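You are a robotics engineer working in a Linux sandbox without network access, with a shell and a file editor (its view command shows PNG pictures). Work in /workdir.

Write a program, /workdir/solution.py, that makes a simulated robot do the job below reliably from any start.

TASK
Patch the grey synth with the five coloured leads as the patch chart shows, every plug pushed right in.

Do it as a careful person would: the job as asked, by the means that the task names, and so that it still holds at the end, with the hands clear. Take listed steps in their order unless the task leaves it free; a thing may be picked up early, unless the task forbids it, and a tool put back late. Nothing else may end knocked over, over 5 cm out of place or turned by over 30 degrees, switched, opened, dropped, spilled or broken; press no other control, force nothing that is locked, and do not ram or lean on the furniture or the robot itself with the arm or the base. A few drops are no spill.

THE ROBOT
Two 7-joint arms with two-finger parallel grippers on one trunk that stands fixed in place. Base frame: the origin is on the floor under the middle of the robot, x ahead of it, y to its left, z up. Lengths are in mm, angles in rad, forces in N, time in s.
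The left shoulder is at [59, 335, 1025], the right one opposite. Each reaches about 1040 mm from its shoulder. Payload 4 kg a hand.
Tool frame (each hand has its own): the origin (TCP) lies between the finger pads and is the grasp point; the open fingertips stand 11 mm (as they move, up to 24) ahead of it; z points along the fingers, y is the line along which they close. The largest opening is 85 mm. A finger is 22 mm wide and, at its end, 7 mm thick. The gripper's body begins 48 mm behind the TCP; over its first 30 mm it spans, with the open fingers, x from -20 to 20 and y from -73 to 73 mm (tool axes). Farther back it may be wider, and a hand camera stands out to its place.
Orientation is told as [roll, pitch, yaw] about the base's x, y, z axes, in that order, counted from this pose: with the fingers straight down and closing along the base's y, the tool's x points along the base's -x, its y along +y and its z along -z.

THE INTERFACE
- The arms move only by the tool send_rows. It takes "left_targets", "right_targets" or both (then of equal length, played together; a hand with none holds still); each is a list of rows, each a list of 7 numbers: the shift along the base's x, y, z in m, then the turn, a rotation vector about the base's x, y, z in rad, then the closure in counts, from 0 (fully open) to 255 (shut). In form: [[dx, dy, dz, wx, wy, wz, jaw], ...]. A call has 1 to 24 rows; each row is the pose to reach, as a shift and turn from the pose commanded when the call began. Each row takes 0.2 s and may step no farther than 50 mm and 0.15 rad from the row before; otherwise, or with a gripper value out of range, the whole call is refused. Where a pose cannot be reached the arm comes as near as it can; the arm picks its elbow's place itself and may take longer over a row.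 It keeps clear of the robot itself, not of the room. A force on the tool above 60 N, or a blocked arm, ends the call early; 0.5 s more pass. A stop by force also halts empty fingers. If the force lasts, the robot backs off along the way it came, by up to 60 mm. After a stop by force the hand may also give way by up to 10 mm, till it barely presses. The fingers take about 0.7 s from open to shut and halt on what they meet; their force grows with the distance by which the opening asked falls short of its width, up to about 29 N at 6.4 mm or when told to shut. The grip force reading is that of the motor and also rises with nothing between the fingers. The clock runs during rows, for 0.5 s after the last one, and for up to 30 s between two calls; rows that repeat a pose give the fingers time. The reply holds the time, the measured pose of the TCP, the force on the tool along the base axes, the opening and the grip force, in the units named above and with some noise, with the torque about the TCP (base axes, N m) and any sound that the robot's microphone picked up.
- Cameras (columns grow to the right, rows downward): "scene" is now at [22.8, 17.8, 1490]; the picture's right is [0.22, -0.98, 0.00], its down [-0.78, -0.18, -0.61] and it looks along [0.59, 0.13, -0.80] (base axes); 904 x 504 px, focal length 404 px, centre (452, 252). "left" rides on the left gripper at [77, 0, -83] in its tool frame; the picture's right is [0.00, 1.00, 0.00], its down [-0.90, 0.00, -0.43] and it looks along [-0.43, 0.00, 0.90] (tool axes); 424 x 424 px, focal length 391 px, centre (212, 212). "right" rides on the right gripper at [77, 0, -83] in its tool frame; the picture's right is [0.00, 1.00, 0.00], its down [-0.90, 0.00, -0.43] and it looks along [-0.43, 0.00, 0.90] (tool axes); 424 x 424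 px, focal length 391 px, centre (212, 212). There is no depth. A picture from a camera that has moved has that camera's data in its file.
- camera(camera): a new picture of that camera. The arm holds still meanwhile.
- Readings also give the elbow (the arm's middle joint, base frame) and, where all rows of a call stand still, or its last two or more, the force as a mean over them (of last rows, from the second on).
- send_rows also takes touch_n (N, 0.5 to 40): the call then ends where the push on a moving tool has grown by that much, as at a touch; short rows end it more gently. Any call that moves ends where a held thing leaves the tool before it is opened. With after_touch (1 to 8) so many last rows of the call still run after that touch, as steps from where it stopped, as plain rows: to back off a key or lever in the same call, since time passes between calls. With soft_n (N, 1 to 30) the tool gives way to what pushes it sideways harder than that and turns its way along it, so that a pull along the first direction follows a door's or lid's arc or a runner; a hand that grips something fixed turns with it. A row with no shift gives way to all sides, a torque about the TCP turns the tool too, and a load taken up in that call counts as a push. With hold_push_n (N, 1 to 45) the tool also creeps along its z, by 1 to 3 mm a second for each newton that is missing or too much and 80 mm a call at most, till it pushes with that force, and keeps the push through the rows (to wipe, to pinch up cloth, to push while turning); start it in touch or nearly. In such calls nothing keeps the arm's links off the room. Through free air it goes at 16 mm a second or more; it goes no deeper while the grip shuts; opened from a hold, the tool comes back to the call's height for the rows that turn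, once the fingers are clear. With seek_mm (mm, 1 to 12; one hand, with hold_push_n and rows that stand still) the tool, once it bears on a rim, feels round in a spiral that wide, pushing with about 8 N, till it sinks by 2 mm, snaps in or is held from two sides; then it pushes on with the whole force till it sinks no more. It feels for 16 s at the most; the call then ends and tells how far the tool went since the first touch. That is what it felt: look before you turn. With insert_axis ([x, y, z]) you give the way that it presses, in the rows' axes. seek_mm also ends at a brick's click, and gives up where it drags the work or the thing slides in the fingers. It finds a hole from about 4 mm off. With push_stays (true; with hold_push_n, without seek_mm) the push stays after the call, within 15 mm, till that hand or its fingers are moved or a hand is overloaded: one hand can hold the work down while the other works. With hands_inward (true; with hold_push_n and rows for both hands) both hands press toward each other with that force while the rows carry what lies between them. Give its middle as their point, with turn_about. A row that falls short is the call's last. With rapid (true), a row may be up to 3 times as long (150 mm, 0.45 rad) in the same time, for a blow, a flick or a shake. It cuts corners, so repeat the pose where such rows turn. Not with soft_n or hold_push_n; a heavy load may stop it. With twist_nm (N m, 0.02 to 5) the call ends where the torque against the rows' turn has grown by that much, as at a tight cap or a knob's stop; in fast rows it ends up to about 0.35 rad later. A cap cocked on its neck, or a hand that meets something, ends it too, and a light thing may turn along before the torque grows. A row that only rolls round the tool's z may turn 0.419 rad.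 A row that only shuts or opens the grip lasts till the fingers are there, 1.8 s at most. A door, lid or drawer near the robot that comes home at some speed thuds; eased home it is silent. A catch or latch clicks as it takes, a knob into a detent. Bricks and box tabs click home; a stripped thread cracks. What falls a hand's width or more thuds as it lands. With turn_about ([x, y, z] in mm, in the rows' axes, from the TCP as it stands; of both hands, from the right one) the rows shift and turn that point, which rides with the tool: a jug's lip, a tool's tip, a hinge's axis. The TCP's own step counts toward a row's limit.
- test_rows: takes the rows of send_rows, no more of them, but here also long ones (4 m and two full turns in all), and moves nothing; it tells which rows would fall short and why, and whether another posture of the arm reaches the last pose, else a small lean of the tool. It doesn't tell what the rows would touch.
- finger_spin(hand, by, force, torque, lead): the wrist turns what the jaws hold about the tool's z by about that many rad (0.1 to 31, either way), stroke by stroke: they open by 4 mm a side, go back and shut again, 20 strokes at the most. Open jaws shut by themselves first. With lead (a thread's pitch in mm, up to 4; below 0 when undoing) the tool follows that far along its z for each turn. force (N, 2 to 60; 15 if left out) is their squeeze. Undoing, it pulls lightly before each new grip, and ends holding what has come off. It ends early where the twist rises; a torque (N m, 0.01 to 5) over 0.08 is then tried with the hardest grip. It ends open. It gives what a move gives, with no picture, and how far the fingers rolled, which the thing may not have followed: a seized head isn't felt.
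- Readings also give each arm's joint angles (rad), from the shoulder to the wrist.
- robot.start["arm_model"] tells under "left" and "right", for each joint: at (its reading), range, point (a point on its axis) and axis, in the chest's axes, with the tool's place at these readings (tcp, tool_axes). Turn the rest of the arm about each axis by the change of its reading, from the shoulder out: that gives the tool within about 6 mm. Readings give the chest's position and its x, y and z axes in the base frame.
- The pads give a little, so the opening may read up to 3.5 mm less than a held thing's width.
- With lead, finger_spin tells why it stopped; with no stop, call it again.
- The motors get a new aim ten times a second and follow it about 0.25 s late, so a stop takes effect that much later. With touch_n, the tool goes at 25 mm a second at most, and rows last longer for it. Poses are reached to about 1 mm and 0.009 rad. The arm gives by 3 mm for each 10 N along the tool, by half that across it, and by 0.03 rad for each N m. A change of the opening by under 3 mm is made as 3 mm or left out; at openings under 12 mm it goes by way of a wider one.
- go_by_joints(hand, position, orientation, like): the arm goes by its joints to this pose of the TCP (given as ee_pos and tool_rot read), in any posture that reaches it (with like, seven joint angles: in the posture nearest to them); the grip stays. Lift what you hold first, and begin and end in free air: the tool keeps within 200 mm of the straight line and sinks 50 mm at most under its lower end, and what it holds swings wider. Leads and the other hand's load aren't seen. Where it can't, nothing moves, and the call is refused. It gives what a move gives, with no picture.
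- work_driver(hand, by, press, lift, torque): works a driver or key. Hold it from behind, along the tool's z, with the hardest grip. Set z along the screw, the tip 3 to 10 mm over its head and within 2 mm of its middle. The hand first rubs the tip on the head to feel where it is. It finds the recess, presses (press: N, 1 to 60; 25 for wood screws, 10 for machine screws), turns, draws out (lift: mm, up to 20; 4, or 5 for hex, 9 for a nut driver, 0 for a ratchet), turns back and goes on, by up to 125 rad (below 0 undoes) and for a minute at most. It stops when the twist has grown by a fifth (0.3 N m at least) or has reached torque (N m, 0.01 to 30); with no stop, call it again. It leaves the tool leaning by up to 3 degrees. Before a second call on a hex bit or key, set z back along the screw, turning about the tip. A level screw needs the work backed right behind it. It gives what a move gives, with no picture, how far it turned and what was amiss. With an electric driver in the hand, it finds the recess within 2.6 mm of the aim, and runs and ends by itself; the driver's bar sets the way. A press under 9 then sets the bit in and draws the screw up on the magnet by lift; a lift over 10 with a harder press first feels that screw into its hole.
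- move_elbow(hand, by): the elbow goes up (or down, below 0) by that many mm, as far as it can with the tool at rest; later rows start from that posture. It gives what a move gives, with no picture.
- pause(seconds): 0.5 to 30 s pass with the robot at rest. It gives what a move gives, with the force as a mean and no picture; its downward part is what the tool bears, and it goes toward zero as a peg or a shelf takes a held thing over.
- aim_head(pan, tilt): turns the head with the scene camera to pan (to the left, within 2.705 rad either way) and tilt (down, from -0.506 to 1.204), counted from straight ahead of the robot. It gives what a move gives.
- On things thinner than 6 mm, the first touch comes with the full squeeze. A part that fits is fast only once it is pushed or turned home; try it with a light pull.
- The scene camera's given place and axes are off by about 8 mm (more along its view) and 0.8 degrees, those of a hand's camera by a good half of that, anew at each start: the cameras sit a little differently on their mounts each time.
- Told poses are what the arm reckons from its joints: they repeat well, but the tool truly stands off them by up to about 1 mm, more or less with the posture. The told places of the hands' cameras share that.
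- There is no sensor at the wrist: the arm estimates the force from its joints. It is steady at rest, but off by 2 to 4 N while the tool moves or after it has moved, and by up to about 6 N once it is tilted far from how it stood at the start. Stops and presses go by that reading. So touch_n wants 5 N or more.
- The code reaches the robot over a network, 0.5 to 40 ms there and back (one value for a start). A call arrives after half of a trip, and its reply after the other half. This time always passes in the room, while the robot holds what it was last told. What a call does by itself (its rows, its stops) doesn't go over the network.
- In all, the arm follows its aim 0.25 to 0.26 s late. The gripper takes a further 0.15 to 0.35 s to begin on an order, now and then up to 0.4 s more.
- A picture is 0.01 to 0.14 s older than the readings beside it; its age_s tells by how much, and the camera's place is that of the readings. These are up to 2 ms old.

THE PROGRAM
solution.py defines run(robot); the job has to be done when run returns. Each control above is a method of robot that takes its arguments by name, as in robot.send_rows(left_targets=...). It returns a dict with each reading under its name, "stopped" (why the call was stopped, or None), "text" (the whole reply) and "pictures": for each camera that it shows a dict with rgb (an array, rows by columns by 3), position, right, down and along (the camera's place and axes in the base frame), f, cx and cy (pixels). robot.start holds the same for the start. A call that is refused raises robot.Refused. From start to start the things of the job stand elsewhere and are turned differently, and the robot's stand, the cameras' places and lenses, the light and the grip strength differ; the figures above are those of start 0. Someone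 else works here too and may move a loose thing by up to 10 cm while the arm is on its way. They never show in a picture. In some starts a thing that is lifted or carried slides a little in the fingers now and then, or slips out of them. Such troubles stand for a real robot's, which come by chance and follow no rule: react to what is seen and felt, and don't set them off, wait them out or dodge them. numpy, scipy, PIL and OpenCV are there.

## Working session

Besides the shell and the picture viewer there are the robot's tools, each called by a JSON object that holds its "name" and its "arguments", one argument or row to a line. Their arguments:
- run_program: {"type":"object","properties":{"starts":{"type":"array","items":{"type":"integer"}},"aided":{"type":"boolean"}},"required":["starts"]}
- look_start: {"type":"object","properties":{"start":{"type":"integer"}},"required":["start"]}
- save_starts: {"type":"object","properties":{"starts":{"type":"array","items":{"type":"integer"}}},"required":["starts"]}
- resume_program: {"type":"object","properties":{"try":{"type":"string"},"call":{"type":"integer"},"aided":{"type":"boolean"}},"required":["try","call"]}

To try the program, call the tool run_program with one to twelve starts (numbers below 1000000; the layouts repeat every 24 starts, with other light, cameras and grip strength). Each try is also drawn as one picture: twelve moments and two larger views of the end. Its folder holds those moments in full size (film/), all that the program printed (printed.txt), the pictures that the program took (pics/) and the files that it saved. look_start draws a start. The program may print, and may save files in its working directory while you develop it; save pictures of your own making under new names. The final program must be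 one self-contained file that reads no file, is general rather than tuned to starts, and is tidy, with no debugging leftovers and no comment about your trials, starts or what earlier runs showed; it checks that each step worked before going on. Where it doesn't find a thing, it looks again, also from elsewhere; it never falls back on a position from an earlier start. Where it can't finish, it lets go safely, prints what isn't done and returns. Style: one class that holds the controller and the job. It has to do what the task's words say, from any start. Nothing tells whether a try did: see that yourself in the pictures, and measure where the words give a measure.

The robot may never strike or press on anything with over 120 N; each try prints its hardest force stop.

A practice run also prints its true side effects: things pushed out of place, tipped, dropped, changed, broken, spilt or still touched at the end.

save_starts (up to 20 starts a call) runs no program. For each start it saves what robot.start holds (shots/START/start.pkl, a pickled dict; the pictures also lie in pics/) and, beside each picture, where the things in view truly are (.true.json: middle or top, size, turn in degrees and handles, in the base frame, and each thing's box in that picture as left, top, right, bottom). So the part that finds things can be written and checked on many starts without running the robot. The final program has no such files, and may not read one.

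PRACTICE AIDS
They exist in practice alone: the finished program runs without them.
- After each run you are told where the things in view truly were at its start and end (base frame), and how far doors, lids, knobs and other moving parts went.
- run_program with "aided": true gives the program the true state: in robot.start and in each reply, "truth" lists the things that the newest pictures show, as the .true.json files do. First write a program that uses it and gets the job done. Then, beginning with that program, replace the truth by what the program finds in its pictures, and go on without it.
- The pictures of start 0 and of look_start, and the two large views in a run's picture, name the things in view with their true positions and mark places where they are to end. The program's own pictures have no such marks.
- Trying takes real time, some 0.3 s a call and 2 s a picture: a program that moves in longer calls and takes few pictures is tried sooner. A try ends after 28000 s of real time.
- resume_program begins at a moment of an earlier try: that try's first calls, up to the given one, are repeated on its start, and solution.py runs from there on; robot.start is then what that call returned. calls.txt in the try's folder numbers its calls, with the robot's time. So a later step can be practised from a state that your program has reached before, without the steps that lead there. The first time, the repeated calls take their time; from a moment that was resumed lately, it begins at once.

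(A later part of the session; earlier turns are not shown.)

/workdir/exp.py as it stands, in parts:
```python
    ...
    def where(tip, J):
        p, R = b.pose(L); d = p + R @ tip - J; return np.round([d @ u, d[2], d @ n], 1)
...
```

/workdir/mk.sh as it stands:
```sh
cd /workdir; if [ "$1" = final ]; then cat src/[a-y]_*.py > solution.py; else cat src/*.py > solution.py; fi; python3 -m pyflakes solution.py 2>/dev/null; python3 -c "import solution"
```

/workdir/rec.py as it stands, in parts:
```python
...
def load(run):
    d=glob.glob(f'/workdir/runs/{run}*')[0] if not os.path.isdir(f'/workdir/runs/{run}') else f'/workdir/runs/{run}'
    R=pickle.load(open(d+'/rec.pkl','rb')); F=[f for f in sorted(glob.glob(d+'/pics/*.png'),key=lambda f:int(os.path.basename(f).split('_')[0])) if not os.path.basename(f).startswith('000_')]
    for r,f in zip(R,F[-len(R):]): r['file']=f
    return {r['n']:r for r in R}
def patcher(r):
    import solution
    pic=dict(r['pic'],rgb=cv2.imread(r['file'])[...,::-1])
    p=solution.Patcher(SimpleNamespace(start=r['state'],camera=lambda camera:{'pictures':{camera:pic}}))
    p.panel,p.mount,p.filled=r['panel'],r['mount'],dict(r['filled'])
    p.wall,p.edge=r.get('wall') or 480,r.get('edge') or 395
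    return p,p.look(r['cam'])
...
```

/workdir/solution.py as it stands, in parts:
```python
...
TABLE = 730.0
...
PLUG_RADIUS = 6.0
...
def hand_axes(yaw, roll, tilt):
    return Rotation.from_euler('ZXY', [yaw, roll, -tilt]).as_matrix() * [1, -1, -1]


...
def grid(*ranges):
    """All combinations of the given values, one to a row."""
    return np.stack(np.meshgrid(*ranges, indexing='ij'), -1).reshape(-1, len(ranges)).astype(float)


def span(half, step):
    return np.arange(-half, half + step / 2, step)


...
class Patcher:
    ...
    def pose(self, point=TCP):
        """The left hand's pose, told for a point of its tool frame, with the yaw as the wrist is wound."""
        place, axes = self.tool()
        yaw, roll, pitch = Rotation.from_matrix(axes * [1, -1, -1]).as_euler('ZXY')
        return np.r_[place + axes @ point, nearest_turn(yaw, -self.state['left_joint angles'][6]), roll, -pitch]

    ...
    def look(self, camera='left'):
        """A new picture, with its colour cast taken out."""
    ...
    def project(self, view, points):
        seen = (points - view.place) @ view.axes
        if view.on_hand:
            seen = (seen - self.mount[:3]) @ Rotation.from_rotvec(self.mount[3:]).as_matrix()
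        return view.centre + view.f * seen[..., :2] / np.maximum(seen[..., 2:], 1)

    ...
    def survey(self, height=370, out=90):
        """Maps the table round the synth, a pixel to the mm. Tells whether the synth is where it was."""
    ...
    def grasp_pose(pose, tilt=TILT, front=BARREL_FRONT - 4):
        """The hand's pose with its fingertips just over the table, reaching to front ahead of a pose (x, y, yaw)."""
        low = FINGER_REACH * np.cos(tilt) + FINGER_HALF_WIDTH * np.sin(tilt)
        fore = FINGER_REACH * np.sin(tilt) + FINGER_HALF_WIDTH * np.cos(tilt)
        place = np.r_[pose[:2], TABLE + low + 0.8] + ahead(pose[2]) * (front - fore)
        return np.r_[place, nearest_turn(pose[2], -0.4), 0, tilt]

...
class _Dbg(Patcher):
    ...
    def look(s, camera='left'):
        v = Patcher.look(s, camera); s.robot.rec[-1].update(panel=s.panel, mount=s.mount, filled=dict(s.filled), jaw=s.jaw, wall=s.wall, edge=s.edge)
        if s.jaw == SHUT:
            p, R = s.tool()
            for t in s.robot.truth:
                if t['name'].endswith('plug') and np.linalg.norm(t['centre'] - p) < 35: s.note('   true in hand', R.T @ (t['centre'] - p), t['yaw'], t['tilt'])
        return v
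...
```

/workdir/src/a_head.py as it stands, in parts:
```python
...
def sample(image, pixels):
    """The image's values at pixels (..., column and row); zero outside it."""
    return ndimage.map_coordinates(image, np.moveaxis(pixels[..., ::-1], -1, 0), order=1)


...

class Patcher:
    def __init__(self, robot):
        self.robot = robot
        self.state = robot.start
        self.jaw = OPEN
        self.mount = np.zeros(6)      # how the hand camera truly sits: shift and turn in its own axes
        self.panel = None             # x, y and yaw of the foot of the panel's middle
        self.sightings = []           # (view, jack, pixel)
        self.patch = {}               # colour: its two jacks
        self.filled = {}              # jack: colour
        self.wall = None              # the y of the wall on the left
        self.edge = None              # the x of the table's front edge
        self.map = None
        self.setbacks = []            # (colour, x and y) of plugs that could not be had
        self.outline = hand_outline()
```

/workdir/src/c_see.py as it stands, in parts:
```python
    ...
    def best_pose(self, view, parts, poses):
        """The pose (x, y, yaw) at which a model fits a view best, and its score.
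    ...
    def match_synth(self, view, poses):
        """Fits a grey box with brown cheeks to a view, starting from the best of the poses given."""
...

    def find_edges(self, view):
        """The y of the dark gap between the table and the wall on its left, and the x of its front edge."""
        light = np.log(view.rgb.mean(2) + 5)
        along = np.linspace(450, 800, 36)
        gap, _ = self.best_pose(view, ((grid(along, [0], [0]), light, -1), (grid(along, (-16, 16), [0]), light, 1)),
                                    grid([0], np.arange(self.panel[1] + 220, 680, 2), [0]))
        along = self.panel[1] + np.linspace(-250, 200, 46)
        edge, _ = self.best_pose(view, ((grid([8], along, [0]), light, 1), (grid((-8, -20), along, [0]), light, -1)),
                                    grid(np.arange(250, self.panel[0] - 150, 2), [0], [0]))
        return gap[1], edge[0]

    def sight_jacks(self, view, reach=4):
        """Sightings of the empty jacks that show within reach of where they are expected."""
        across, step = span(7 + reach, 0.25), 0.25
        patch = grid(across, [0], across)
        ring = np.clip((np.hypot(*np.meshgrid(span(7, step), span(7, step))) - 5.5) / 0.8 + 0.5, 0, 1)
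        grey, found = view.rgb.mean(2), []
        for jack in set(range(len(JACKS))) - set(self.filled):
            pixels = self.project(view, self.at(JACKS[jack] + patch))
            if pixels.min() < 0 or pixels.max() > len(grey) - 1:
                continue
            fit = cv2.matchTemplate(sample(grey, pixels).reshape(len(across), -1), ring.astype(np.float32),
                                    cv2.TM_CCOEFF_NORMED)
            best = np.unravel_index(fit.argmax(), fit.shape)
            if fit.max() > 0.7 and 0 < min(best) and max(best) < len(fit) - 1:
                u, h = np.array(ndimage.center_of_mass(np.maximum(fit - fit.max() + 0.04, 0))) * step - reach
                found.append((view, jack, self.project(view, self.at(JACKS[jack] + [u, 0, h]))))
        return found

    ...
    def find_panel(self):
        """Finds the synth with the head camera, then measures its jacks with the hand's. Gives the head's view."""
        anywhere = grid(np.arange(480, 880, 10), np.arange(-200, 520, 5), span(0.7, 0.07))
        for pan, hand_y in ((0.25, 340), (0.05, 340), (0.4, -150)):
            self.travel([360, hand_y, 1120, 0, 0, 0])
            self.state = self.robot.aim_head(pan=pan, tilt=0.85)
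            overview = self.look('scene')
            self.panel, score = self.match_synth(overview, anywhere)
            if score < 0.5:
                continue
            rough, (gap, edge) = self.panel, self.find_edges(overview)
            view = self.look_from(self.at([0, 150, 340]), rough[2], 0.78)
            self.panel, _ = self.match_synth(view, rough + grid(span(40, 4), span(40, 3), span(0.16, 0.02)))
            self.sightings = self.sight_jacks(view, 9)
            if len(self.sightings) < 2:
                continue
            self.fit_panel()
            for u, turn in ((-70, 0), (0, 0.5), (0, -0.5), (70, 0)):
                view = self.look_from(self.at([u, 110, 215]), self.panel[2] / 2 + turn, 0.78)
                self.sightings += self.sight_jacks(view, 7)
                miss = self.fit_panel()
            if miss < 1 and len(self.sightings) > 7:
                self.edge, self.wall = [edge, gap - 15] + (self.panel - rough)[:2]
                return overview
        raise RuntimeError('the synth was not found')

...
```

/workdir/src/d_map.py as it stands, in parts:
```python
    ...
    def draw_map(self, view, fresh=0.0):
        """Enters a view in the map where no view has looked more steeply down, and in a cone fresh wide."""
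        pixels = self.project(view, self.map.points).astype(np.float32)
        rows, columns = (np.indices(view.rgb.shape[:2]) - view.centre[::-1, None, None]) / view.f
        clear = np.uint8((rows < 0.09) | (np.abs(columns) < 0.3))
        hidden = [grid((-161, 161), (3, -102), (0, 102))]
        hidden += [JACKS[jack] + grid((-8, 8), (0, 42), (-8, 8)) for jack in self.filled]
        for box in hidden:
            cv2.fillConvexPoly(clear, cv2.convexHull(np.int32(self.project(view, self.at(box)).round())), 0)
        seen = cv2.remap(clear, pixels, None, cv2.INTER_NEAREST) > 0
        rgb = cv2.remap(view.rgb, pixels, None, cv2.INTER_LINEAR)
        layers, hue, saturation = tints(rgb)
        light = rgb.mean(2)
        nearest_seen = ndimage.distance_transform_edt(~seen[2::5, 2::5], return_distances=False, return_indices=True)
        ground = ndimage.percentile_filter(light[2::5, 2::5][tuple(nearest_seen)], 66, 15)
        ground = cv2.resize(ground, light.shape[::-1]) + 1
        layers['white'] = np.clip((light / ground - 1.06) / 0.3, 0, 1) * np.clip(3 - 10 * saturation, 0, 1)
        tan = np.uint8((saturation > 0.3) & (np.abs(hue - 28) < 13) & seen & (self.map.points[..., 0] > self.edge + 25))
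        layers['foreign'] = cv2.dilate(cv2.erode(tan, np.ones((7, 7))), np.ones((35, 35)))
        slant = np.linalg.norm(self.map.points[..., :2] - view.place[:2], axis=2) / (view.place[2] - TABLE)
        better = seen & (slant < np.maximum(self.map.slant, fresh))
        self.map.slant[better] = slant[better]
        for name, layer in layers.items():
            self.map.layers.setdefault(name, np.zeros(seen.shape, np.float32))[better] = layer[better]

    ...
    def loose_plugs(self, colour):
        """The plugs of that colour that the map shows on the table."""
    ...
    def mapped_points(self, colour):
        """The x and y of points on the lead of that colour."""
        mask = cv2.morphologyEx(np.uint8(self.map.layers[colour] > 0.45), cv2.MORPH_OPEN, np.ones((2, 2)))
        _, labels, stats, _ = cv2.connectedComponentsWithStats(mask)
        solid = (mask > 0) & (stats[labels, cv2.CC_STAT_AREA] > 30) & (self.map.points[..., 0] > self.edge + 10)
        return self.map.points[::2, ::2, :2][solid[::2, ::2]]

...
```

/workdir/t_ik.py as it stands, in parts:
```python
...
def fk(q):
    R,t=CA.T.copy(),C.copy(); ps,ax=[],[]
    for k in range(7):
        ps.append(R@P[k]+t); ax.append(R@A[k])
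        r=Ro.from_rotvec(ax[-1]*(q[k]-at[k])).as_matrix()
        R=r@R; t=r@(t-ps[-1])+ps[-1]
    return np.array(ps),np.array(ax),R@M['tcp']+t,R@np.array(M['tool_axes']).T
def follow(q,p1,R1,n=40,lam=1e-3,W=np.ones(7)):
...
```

View /workdir/v/a.png

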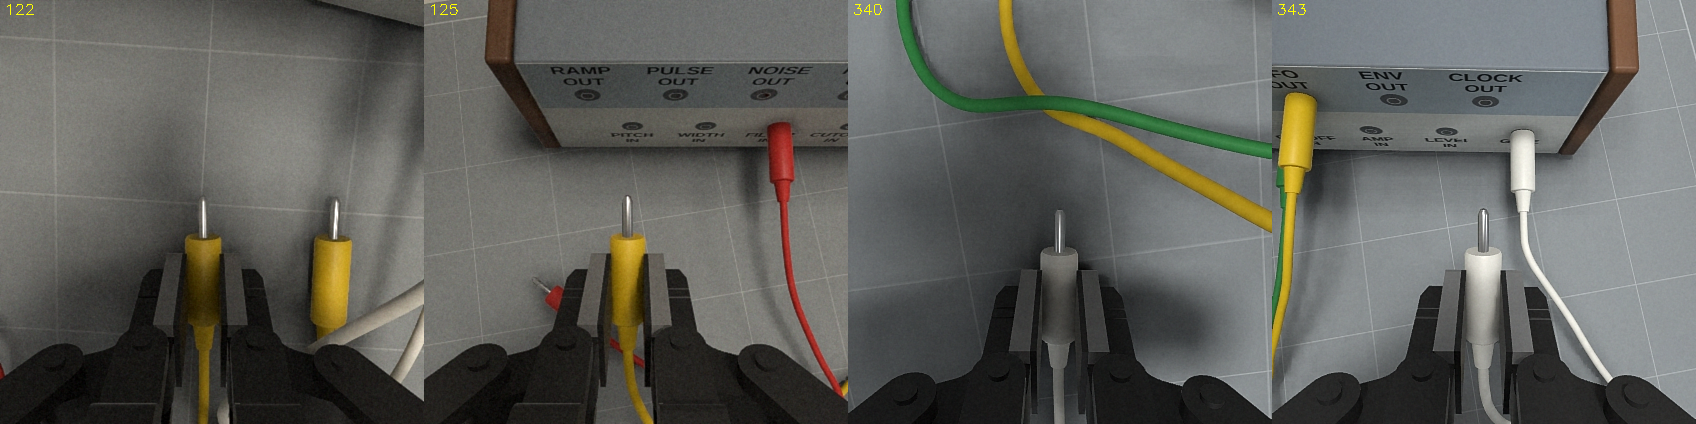

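```bash
cd /workdir && cat > t_reach.py <<'E'
import pickle,json,glob,numpy as np
from solution import *
for s in range(24):
    st=pickle.load(open(f'shots/{s}/start.pkl','rb')); T={}
    for f in glob.glob(f'shots/{s}/pics/*.true.json'):
        for t in json.load(open(f))['things']: T[(t['name'],tuple(t['centre']))]=t
    o=f"{s:2d} L{np.round(st['left_ee_pos']).astype(int)} q7 {st['left_joint angles'][6]:.2f} rot {np.round(st['left_tool_rot'],1)} "
    W=[]
    for t in T.values():
        if t['name'].endswith(' plug'):
            yaw=np.radians((t['yaw']+180)%180-90)
            g=Patcher.grasp_pose(np.r_[t['centre'][:2],yaw]); w=g[:3]-309*hand_axes(*g[3:])[:,2]
            W.append((np.linalg.norm(w-[59,335,1025]),w[1],t['centre'][1],t['centre'][0]))
    W=np.array(W); print(o,len(W),'reach',np.sort(W[:,0])[-2:].round(),'wrist y',np.sort(W[:,1])[-2:].round(),'plug y',W[:,2].min(),W[:,2].max(),'x',W[:,3].min(),W[:,3].max())
E
python3 t_reach.py; cat t_ch.py | head -30
```

```text
 0 L[ 472  269 1031] q7 2.88 rot [0. 0. 0.]  10 reach [592. 600.] wrist y [380. 422.] plug y -99.0 408.0 x 562.0 698.0
 1 L[ 470  273 1075] q7 2.79 rot [0. 0. 0.]  10 reach [599. 626.] wrist y [348. 390.] plug y -129.0 398.0 x 573.0 696.0
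 2 L[ 468  344 1018] q7 -2.91 rot [ 0. -0.  0.]  10 reach [612. 647.] wrist y [271. 313.] plug y -109.0 319.0 x 549.0 706.0
 3 L[ 450  304 1114] q7 -2.87 rot [-0. -0. -0.]  10 reach [525. 559.] wrist y [263. 291.] plug y -59.0 328.0 x 506.0 551.0
 4 L[ 458  293 1068] q7 2.82 rot [ 0. -0.  0.]  10 reach [665. 700.] wrist y [261. 302.] plug y -114.0 310.0 x 495.0 664.0
 5 L[ 448  380 1046] q7 -2.69 rot [ 0. -0.  0.]  10 reach [686. 717.] wrist y [323. 365.] plug y -138.0 353.0 x 561.0 676.0
 6 L[ 462  424 1104] q7 -2.79 rot [0. 0. 0.]  10 reach [642. 665.] wrist y [449. 485.] plug y -112.0 439.0 x 527.0 649.0
 7 L[ 480  403 1116] q7 -2.59 rot [ 0.  0. -0.]  10 reach [703. 742.] wrist y [331. 373.] plug y -122.0 387.0 x 541.0 697.0
 8 L[ 495  369 1021] q7 -2.69 rot [-0.  0.  0.]  10 reach [558. 563.] wrist y [392. 430.] plug y -27.0 392.0 x 551.0 687.0
 9 L[ 446  311 1114] q7 -2.94 rot [ 0. -0.  0.]  10 reach [587. 614.] wrist y [258. 298.] plug y -123.0 324.0 x 541.0 569.0
10 L[ 401  503 1121] q7 -2.57 rot [-0.  0.  0.]  10 reach [602. 614.] wrist y [416. 452.] plug y -53.0 498.0 x 512.0 666.0
11 L[ 448  432 1047] q7 -2.57 rot [0. 0. 0.]  10 reach [539. 574.] wrist y [451. 477.] plug y -25.0 448.0 x 493.0 661.0
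12 L[ 381  498 1121] q7 -2.60 rot [0. 0. 0.]  10 reach [529. 541.] wrist y [440. 481.] plug y 9.0 492.0 x 557.0 659.0
13 L[ 457  294 1087] q7 2.97 rot [0. 0. 0.]  10 reach [716. 730.] wrist y [347. 388.] plug y -175.0 406.0 x 553.0 705.0
14 L[ 506  415 1034] q7 -2.51 rot [0. 0. 0.]  10 reach [568. 568.] wrist y [301. 343.] plug y -59.0 340.0 x 536.0 665.0
15 L[ 490  392 1064] q7 -2.61 rot [ 0. -0.  0.]  10 reach [672. 678.] wrist y [283. 307.] plug y -86.0 324.0 x 520.0 714.0
16 L[ 487  352 1055] q7 -2.92 rot [ 0. -0.  0.]  10 reach [661. 702.] wrist y [364. 404.] plug y -113.0 375.0 x 529.0 666.0
17 L[ 406  455 1114] q7 -2.71 rot [ 0. -0.  0.]  10 reach [559. 592.] wrist y [445. 486.] plug y 24.0 471.0 x 544.0 626.0
18 L[ 412  473 1121] q7 -2.64 rot [0. 0. 0.]  10 reach [591. 615.] wrist y [457. 497.] plug y -55.0 476.0 x 547.0 706.0
19 L[ 483  320 1033] q7 -2.70 rot [0. 0. 0.]  10 reach [681. 699.] wrist y [361. 398.] plug y -167.0 354.0 x 507.0 662.0
20 L[ 490  405 1065] q7 -2.57 rot [0. 0. 0.]  10 reach [629. 664.] wrist y [358. 398.] plug y -56.0 371.0 x 527.0 660.0
21 L[ 485  397 1092] q7 -2.77 rot [0. 0. 0.]  10 reach [546. 554.] wrist y [339. 380.] plug y -24.0 360.0 x 556.0 603.0
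22 L[ 467  279 1070] q7 2.92 rot [0. 0. 0.]  10 reach [544. 555.] wrist y [394. 433.] plug y -85.0 402.0 x 524.0 684.0
23 L[ 451  436 1114] q7 -2.50 rot [0. 0. 0.]  10 reach [482. 506.] wrist y [445. 484.] plug y 23.0 448.0 x 542.0 586.0
import pickle,time,numpy as np,rec
from solution import *
GOOD={'red':(0,9),'yellow':(4,7),'green':(5,10),'blue':(3,11),'white':(6,13)}
def test(tag,pic,st):
    p=Patcher(SimpleNamespace(start=st,camera=lambda camera:{'pictures':{camera:pic}})); v=p.look('scene')
    p.panel,sc=p.match_synth(v,grid(np.arange(480, 880, 10), np.arange(-200, 520, 5), span(0.7, 0.07)))
    got=[]; bp=p.best_pose
    def spy(*a): r=bp(*a); got.append(r); return r
    p.best_pose=spy
    t=time.time(); r=p.read_chart(v); print(tag,'OK  ' if r==GOOD else r,got[-1][0],round(got[-1][1],2),'syn',round(sc,2),np.array(p.find_edges(v)),round(time.time()-t,1))
for s in (8,10,12,13,15,16,21,23):
    S=pickle.load(open(f'runs/007_start{s}/survey.pkl','rb')); test(f'S{s}',S['log'][0]['pic'],S['start'])
for s in range(0,24):
    st=pickle.load(open(f'shots/{s}/start.pkl','rb')); test(s,st['pictures']['scene'],st)
```

```bash
cd /workdir && cat > t_wall.py <<'E'
import pickle,numpy as np,rec
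from solution import *
tiles=[]
def test(tag,pic,st):
    p=Patcher(SimpleNamespace(start=st,camera=lambda camera:{'pictures':{camera:pic}})); v=p.look('scene')
    X,Y=np.meshgrid(np.arange(900,300,-3),np.arange(700,300,-2),indexing='ij')
    im=cv2.remap(v.rgb,p.project(v,np.dstack([X,Y,X*0+TABLE])).astype(np.float32),None,1)
    im=np.clip(im*1.2,0,255).astype(np.uint8)[...,::-1].copy(); cv2.putText(im,tag,(2,12),0,.45,(0,255,255)); 
    for y in (400,500,600): im[-6:,(700-y)//2]=(0,0,255)
    tiles.append(im)
for s in (8,10,12,13,15,16,21,23):
    S=pickle.load(open(f'runs/007_start{s}/survey.pkl','rb')); test(f'S{s}',S['log'][0]['pic'],S['start'])
for s in (0,1,8,13):
    r=rec.load(f'010_start{s}')[6]; test(f'R{s}',dict(r['pic'],rgb=cv2.imread(r['file'])[...,::-1]),r['state'])
cv2.imwrite('v/a.png',np.vstack([np.hstack(tiles[:6]),np.hstack(tiles[6:])]))
E
python3 t_wall.py
```

```text
(no output)
```

View /workdir/v/a.png

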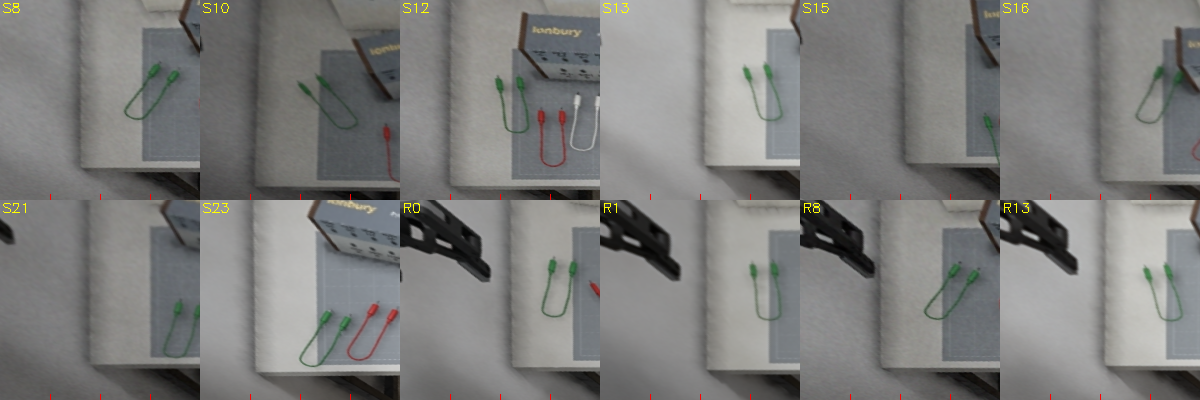

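```bash
cd /workdir && python3 - <<'E'
import re
s=open('src/d_map.py').read()
old=s[s.index("        light = rgb.mean(2)\n"):s.index("        tan = ")]
new='''        light = cv2.GaussianBlur(rgb.mean(2), (0, 0), 0.8)
        usual = cv2.resize(ndimage.percentile_filter(np.where(seen, light, light[seen].mean())[2::5, 2::5], 70, 11),
                           light.shape[::-1])
        plain = seen & (cv2.dilate(np.maximum.reduce([*layers.values()]), np.ones((5, 5))) < 0.4)
        ground = cv2.morphologyEx(np.where(plain, light, usual), cv2.MORPH_OPEN,
                                  cv2.getStructuringElement(cv2.MORPH_ELLIPSE, (17, 17)))
        layers['white'] = np.clip((light / (ground + 1) - 1.14) / 0.26, 0, 1) * np.clip(3 - 10 * saturation, 0, 1)
'''
open('src/d_map.py','w').write(s.replace(old,new))
s=open('src/c_see.py').read()
old=s[s.index("    def find_edges"):s.index("    def sight_jacks")]
new='''    def find_edges(self, view):
        """The x of the bright table's front edge and the y of its left one, where the wall is."""
        light = np.log(view.rgb.mean(2) + 5)
        along = self.panel[1] + np.linspace(-250, 200, 46)
        front, _ = self.best_pose(view, ((grid([8], along, [0]), light, 1), (grid((-8, -20), along, [0]), light, -1)),
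                                  grid(np.arange(250, self.panel[0] - 150, 2), [0], [0]))
        along = front[0] + np.linspace(20, 380, 37)
        left, _ = self.best_pose(view, ((grid(along, (-6, -20), [0]), light, 1), (grid(along, [6], [0]), light, -1)),
                                 grid([0], np.arange(self.panel[1] + 200, 700, 2), [0]))
        return np.array([front[0], left[1]])

'''
s=s.replace(old,new).replace("rough, (gap, edge) = self.panel, self.find_edges(overview)","rough, corner = self.panel, self.find_edges(overview)").replace("[edge, gap - 15] + (self.panel - rough)[:2]","corner + (self.panel - rough)[:2]")
open('src/c_see.py','w').write(s)
E
sh mk.sh && cat > t_white.py <<'E'
import numpy as np,rec,sys
from solution import *
tiles=[]
for a in sys.argv[1:]:
    run,n=a.split(':'); R=rec.load(run); p,v=rec.patcher(R[int(n)])
    corner = np.round(p.panel[:2]) - [400, 450]
    x, y = np.meshgrid(np.arange(620) + corner[0], np.arange(900) + corner[1])
    p.map = SimpleNamespace(corner=corner, layers={}, slant=np.full(x.shape, np.inf),points=np.dstack([x, y, np.full(x.shape, TABLE + PLUG_RADIUS)]))
    p.draw_map(v)
    rgb=cv2.remap(v.rgb,p.project(v,p.map.points).astype(np.float32),None,1)
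    W=np.dstack([p.map.layers['white']*200]*3)
    for q in (p.mapped_points('white')-corner).astype(int): W[q[1],q[0]]=(255,0,0)
    ys,xs=np.nonzero(p.map.slant<9); sl=np.s_[ys.min():ys.max(),xs.min():xs.max()]
    t=np.vstack([cv2.resize(np.clip(i[sl],0,255).astype(np.uint8).transpose(1,0,2)[::-1,::-1,::-1],(300,300),interpolation=cv2.INTER_AREA) for i in (rgb*1.2,W)]); tiles.append(t)
    print(a,[(q.pose.round(1).tolist(),round(float(q.score),2)) for q in p.loose_plugs('white')])
cv2.imwrite('v/a.png',np.hstack(tiles))
E
python3 t_white.py 010_start13:143 010_start13:225 010_start13:240 010_start8:26 010_start8:22 010_start0:24 && python3 - <<'E'
import pickle,numpy as np,rec
from solution import *
def test(tag,pic,st):
    p=Patcher(SimpleNamespace(start=st,camera=lambda camera:{'pictures':{camera:pic}})); v=p.look('scene')
    p.panel,sc=p.match_synth(v,grid(np.arange(480, 880, 20), np.arange(-200, 520, 10), span(0.7, 0.14)))
    print(tag,p.find_edges(v),end='; ')
for s in (8,10,12,13,15,16,21,23):
    S=pickle.load(open(f'runs/007_start{s}/survey.pkl','rb')); test(f'S{s}',S['log'][0]['pic'],S['start'])
for s in (0,1,8,13):
    r=rec.load(f'010_start{s}')[6]; test(f'R{s}',dict(r['pic'],rgb=cv2.imread(r['file'])[...,::-1]),r['state'])
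E
```

```text
010_start13:143 []
010_start13:225 [([820.2, -75.5, 1.4], 0.56)]
010_start13:240 [([578.8, 203.8, 1.3], 0.92)]
010_start8:26 [([552.2, 174.5, 0.0], 0.97), ([412.8, 109.5, 4.7], 0.91)]
010_start8:22 [([551.5, 174.5, 0.0], 0.97), ([549.2, 189.0, -0.1], 0.98)]
010_start0:24 [([819.0, -320.8, 4.7], 0.9), ([819.0, -178.5, 1.6], 0.88)]
S8 [392. 536.]; S10 [332. 586.]; S12 [338. 598.]; S13 [398. 489.]; S15 [406. 489.]; S16 [352. 497.]; S21 [404. 519.]; S23 [382. 590.]; R0 [394. 537.]; R1 [386. 485.]; R8 [392. 536.]; R13 [396. 487.]; 
```

View /workdir/v/a.png

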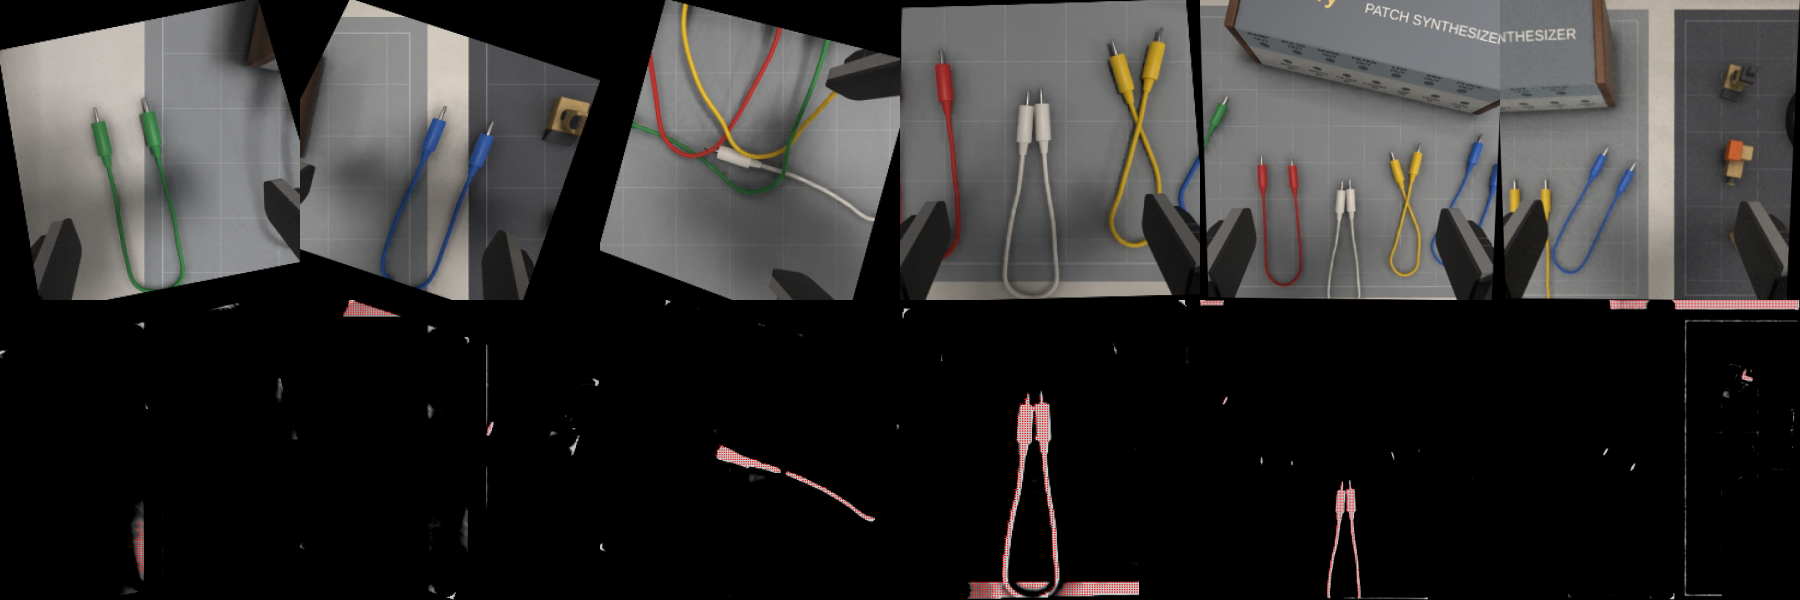

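```bash
cd /workdir && python3 - <<'E'
s=open('src/d_map.py').read()
old=s[s.index("        light = cv2.Gauss"):s.index("        tan = ")]
new='''        layers['white'] = np.clip(3 - 10 * saturation, 0, 1) * bright_strips(
            rgb.mean(2), np.maximum.reduce([*layers.values()]), seen & (self.map.points[..., 0] > self.edge + 12))
'''
open('src/d_map.py','w').write(s.replace(old,new))
s=open('src/a_head.py').read()
s=s.replace('''class Patcher:''','''def bright_strips(light, tinted, known):
    """How much each pixel of a map looks like part of a bright thing that is no wider than a plug, from 0 to 1."""
    light = cv2.GaussianBlur(light, (0, 0), 0.8)
    usual = ndimage.percentile_filter(np.where(known, light, np.median(light[light > 0]))[2::5, 2::5], 70, 11)
    bare = np.where(cv2.dilate(tinted, np.ones((5, 5))) < 0.4, light, cv2.resize(usual, light.shape[::-1]))
    ground = cv2.morphologyEx(np.where(known, bare, np.float32(255)), cv2.MORPH_OPEN,
                              cv2.getStructuringElement(cv2.MORPH_ELLIPSE, (17, 17)))
    return np.clip((light / (ground + 1) - 1.14) / 0.26, 0, 1)


class Patcher:''')
open('src/a_head.py','w').write(s)
s=open('src/c_see.py').read()
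old=s[s.index("    def find_edges"):s.index("    def sight_jacks")]
new='''    def find_edges(self, view):
        """The x of the bright table's front edge and the y of its left one, where the wall is."""
        def darkest_step(xs, ys, axis, inward):
            points = grid(xs, ys, [TABLE]).reshape(len(xs), len(ys), 3)
            inside, outside = (sample(light, self.project(view, points + way * np.array(inward))) for way in (1, -1))
            return np.median(inside - outside, 1 - axis).argmax()
        light = np.log(view.rgb.mean(2) + 5)
        xs, ys = np.arange(250, self.panel[0] - 150, 2), np.arange(self.panel[1] + 200, 700, 2)
        front = xs[darkest_step(xs, self.panel[1] + span(220, 10), 0, (7, 0, 0))]
        return np.array([front, ys[darkest_step(front + np.arange(20, 400, 10), ys, 1, (0, -7, 0))]])

'''
s=s.replace(old,new)
open('src/c_see.py','w').write(s)
E
sh mk.sh && python3 t_white.py 010_start13:143 010_start13:225 010_start13:240 010_start8:26 010_start8:22 010_start0:24 && python3 - <<'E'
import pickle,numpy as np,rec
from solution import *
def test(tag,pic,st):
    p=Patcher(SimpleNamespace(start=st,camera=lambda camera:{'pictures':{camera:pic}})); v=p.look('scene')
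    p.panel,sc=p.match_synth(v,grid(np.arange(480, 880, 20), np.arange(-200, 520, 10), span(0.7, 0.14)))
    print(tag,p.find_edges(v),end='; ')
for s in (8,10,12,13,15,16,21,23):
    S=pickle.load(open(f'runs/007_start{s}/survey.pkl','rb')); test(f'S{s}',S['log'][0]['pic'],S['start'])
for s in (0,1,8,13):
    r=rec.load(f'010_start{s}')[6]; test(f'R{s}',dict(r['pic'],rgb=cv2.imread(r['file'])[...,::-1]),r['state'])
for s in range(24):
    st=pickle.load(open(f'shots/{s}/start.pkl','rb')); test(s,st['pictures']['scene'],st)
E
```

```text
010_start13:143 []
010_start13:225 [([820.2, -75.5, 1.4], 0.56)]
010_start13:240 [([578.8, 203.8, 1.3], 0.92)]
010_start8:26 [([552.2, 174.5, 0.0], 0.97), ([549.8, 189.0, -0.1], 0.98)]
010_start8:22 [([551.5, 174.5, 0.0], 0.97), ([549.2, 189.0, -0.1], 0.98)]
010_start0:24 [([819.0, -320.8, 4.7], 0.9), ([819.0, -178.5, 1.6], 0.88)]
S8 [392. 536.]; S10 [332. 584.]; S12 [336. 596.]; S13 [396. 487.]; S15 [406. 487.]; S16 [352. 495.]; S21 [404. 519.]; S23 [382. 588.]; R0 [394. 473.]; R1 [386. 483.]; R8 [392. 536.]; R13 [396. 487.]; 0 [392. 472.]; 1 [386. 484.]; 2 [386. 469.]; 3 [340. 497.]; 4 [342. 480.]; 5 [420. 498.]; 6 [326. 546.]; 7 [382. 471.]; 8 [392. 537.]; 9 [384. 489.]; 10 [330. 579.]; 11 [324. 564.]; 12 [334. 594.]; 13 [392. 484.]; 14 [382. 471.]; 15 [402. 483.]; 16 [352. 492.]; 17 [404. 594.]; 18 [382. 579.]; 19 [350. 520.]; 20 [412. 519.]; 21 [402. 519.]; 22 [394. 501.]; 23 [382. 589.]; 
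```

```bash
cd /workdir && cat > t_ik2.py <<'E'
from t_ik import *
D=[]
for run in ('010_start1','010_start13','010_start8'):
    R=rec.load(run); K=[k for k in R if k<(160 if run=='010_start1' else 220)]
    for a,b in zip(K,K[1:]):
        if b-a in (2,3): D.append((R[a]['state'],R[b]['state']))
D=[d for d in D if d[1]['left_elbow'][1]<420]
print(len(D))
for W in ([1]*7,[1,1,1,1,1,1,.7],[1,1,1,1,1,1,.5],[1,1,1,1,.8,.8,.8],[1,1,1,1,.6,.6,.6],[1,1,1,1,1,1,1.4]):
    E=[]
    for s,e in D[::2]:
        R1=Ro.from_euler('xyz',e['left_tool_rot']).as_matrix()*[-1,1,-1]
        q1=follow(np.array(s['left_joint angles']),np.array(e['left_ee_pos']),R1,n=12,W=np.array(W))
        E.append(np.linalg.norm(fk(q1)[0][3]-e['left_elbow']))
    print(W,np.mean(E).round(1),np.max(E).round(1))
E
python3 t_ik2.py
```

```text
121
[1, 1, 1, 1, 1, 1, 1] 3.2 26.6
[1, 1, 1, 1, 1, 1, 0.7] 10.6 35.6
[1, 1, 1, 1, 1, 1, 0.5] 22.9 129.3
[1, 1, 1, 1, 0.8, 0.8, 0.8] 8.7 36.5
[1, 1, 1, 1, 0.6, 0.6, 0.6] 22.3 262.2
[1, 1, 1, 1, 1, 1, 1.4] 6.3 22.2
```

```bash
cd /workdir && python3 - <<'E'
s=open('src/d_map.py').read()
s=s.replace("rgb = cv2.remap(view.rgb, pixels, None, cv2.INTER_LINEAR)","rgb = cv2.remap(view.rgb, pixels, None, cv2.INTER_LINEAR, borderMode=cv2.BORDER_REPLICATE)")
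open('src/d_map.py','w').write(s)
s=open('src/a_head.py').read()
s=s.replace("np.median(light[light > 0])","np.median(light[known])")
open('src/a_head.py','w').write(s)
E
sh mk.sh; cat t_plan.py; python3 t_plan.py 010_start13 234 236 238; python3 rec.py 010_start13 | cut -c1-600
```

```text
import numpy as np,cv2,rec,sys,time
import solution; from solution import *
GOOD={'red':(0,9),'yellow':(4,7),'green':(5,10),'blue':(3,11),'white':(6,13)}
def build(R,ns):
    p,_=rec.patcher(R[ns[-1]]); V=[rec.patcher(R[n])[1] for n in ns]
    p.__class__=solution._Dbg; p.robot=SimpleNamespace(n=999,log=sys.stdout); p.patch=GOOD
    it=iter(V[:3]); p.look_from=lambda *a: next(it)
    t=time.time(); print('synth ok',p.survey(),round(time.time()-t,1))
    for v in V[3:]: p.draw_map(v,0.3)
    return p
if __name__=='__main__':
    R=rec.load(sys.argv[1]); p=build(R,[int(a) for a in sys.argv[2:]])
    t=time.time(); plug,jack=p.plan(); print(plug.colour,jack,p.uv(plug.pose),p.room_at(plug.pose,plug.colour),round(time.time()-t,1))
    for c in COLOURS:
        for g in p.loose_plugs(c):
            r=p.room_at(g.pose,c); print(c,p.uv(g.pose),round(g.score,2),round(r),p.collides(p.grasp_pose(g.pose)))
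            if r<ROOM: t=time.time(); p.plan_drag(g); print(round(time.time()-t,1))
synth ok True 0.4
[999] loose G(-168, 129, 81) B(263, -44, -11) B(304, -39, -10) W(-48, 143, 84)
[999] plan cost 1.62
blue 3 (263, -44, -11) 34.2487580310579 0.2
green (-168, 129, 81) 0.99 52 False
blue (263, -44, -11) 0.99 34 False
blue (304, -39, -10) 0.92 38 False
white (-48, 143, 84) 0.82 4 False
[999] drag plan 0.7 pinch (33, 153, 75) to (134, 88, 112) plug to (58, 118, 112)
0.2
[6, 8, 10, 12, 14, 16, 18, 20, 22, 24, 26, 34, 37, 50, 52, 54, 56, 64, 67, 80, 82, 84, 86, 93, 96, 109, 111, 113, 115, 121, 124, 137, 139, 141, 143, 145, 161, 163, 165, 167, 175, 178, 191, 193, 195, 197, 205, 208, 219, 221, 223, 225, 227, 234, 236, 238, 240, 242, 244, 246, 248, 250, 257, 259, 261, 263, 265, 267, 269, 271, 273, 275, 277, 279, 281, 283, 285, 287, 289, 296, 298, 300, 302, 304, 306, 308, 310, 312, 328, 330, 332, 334, 340, 343, 351, 353, 355, 357, 364, 367]
```

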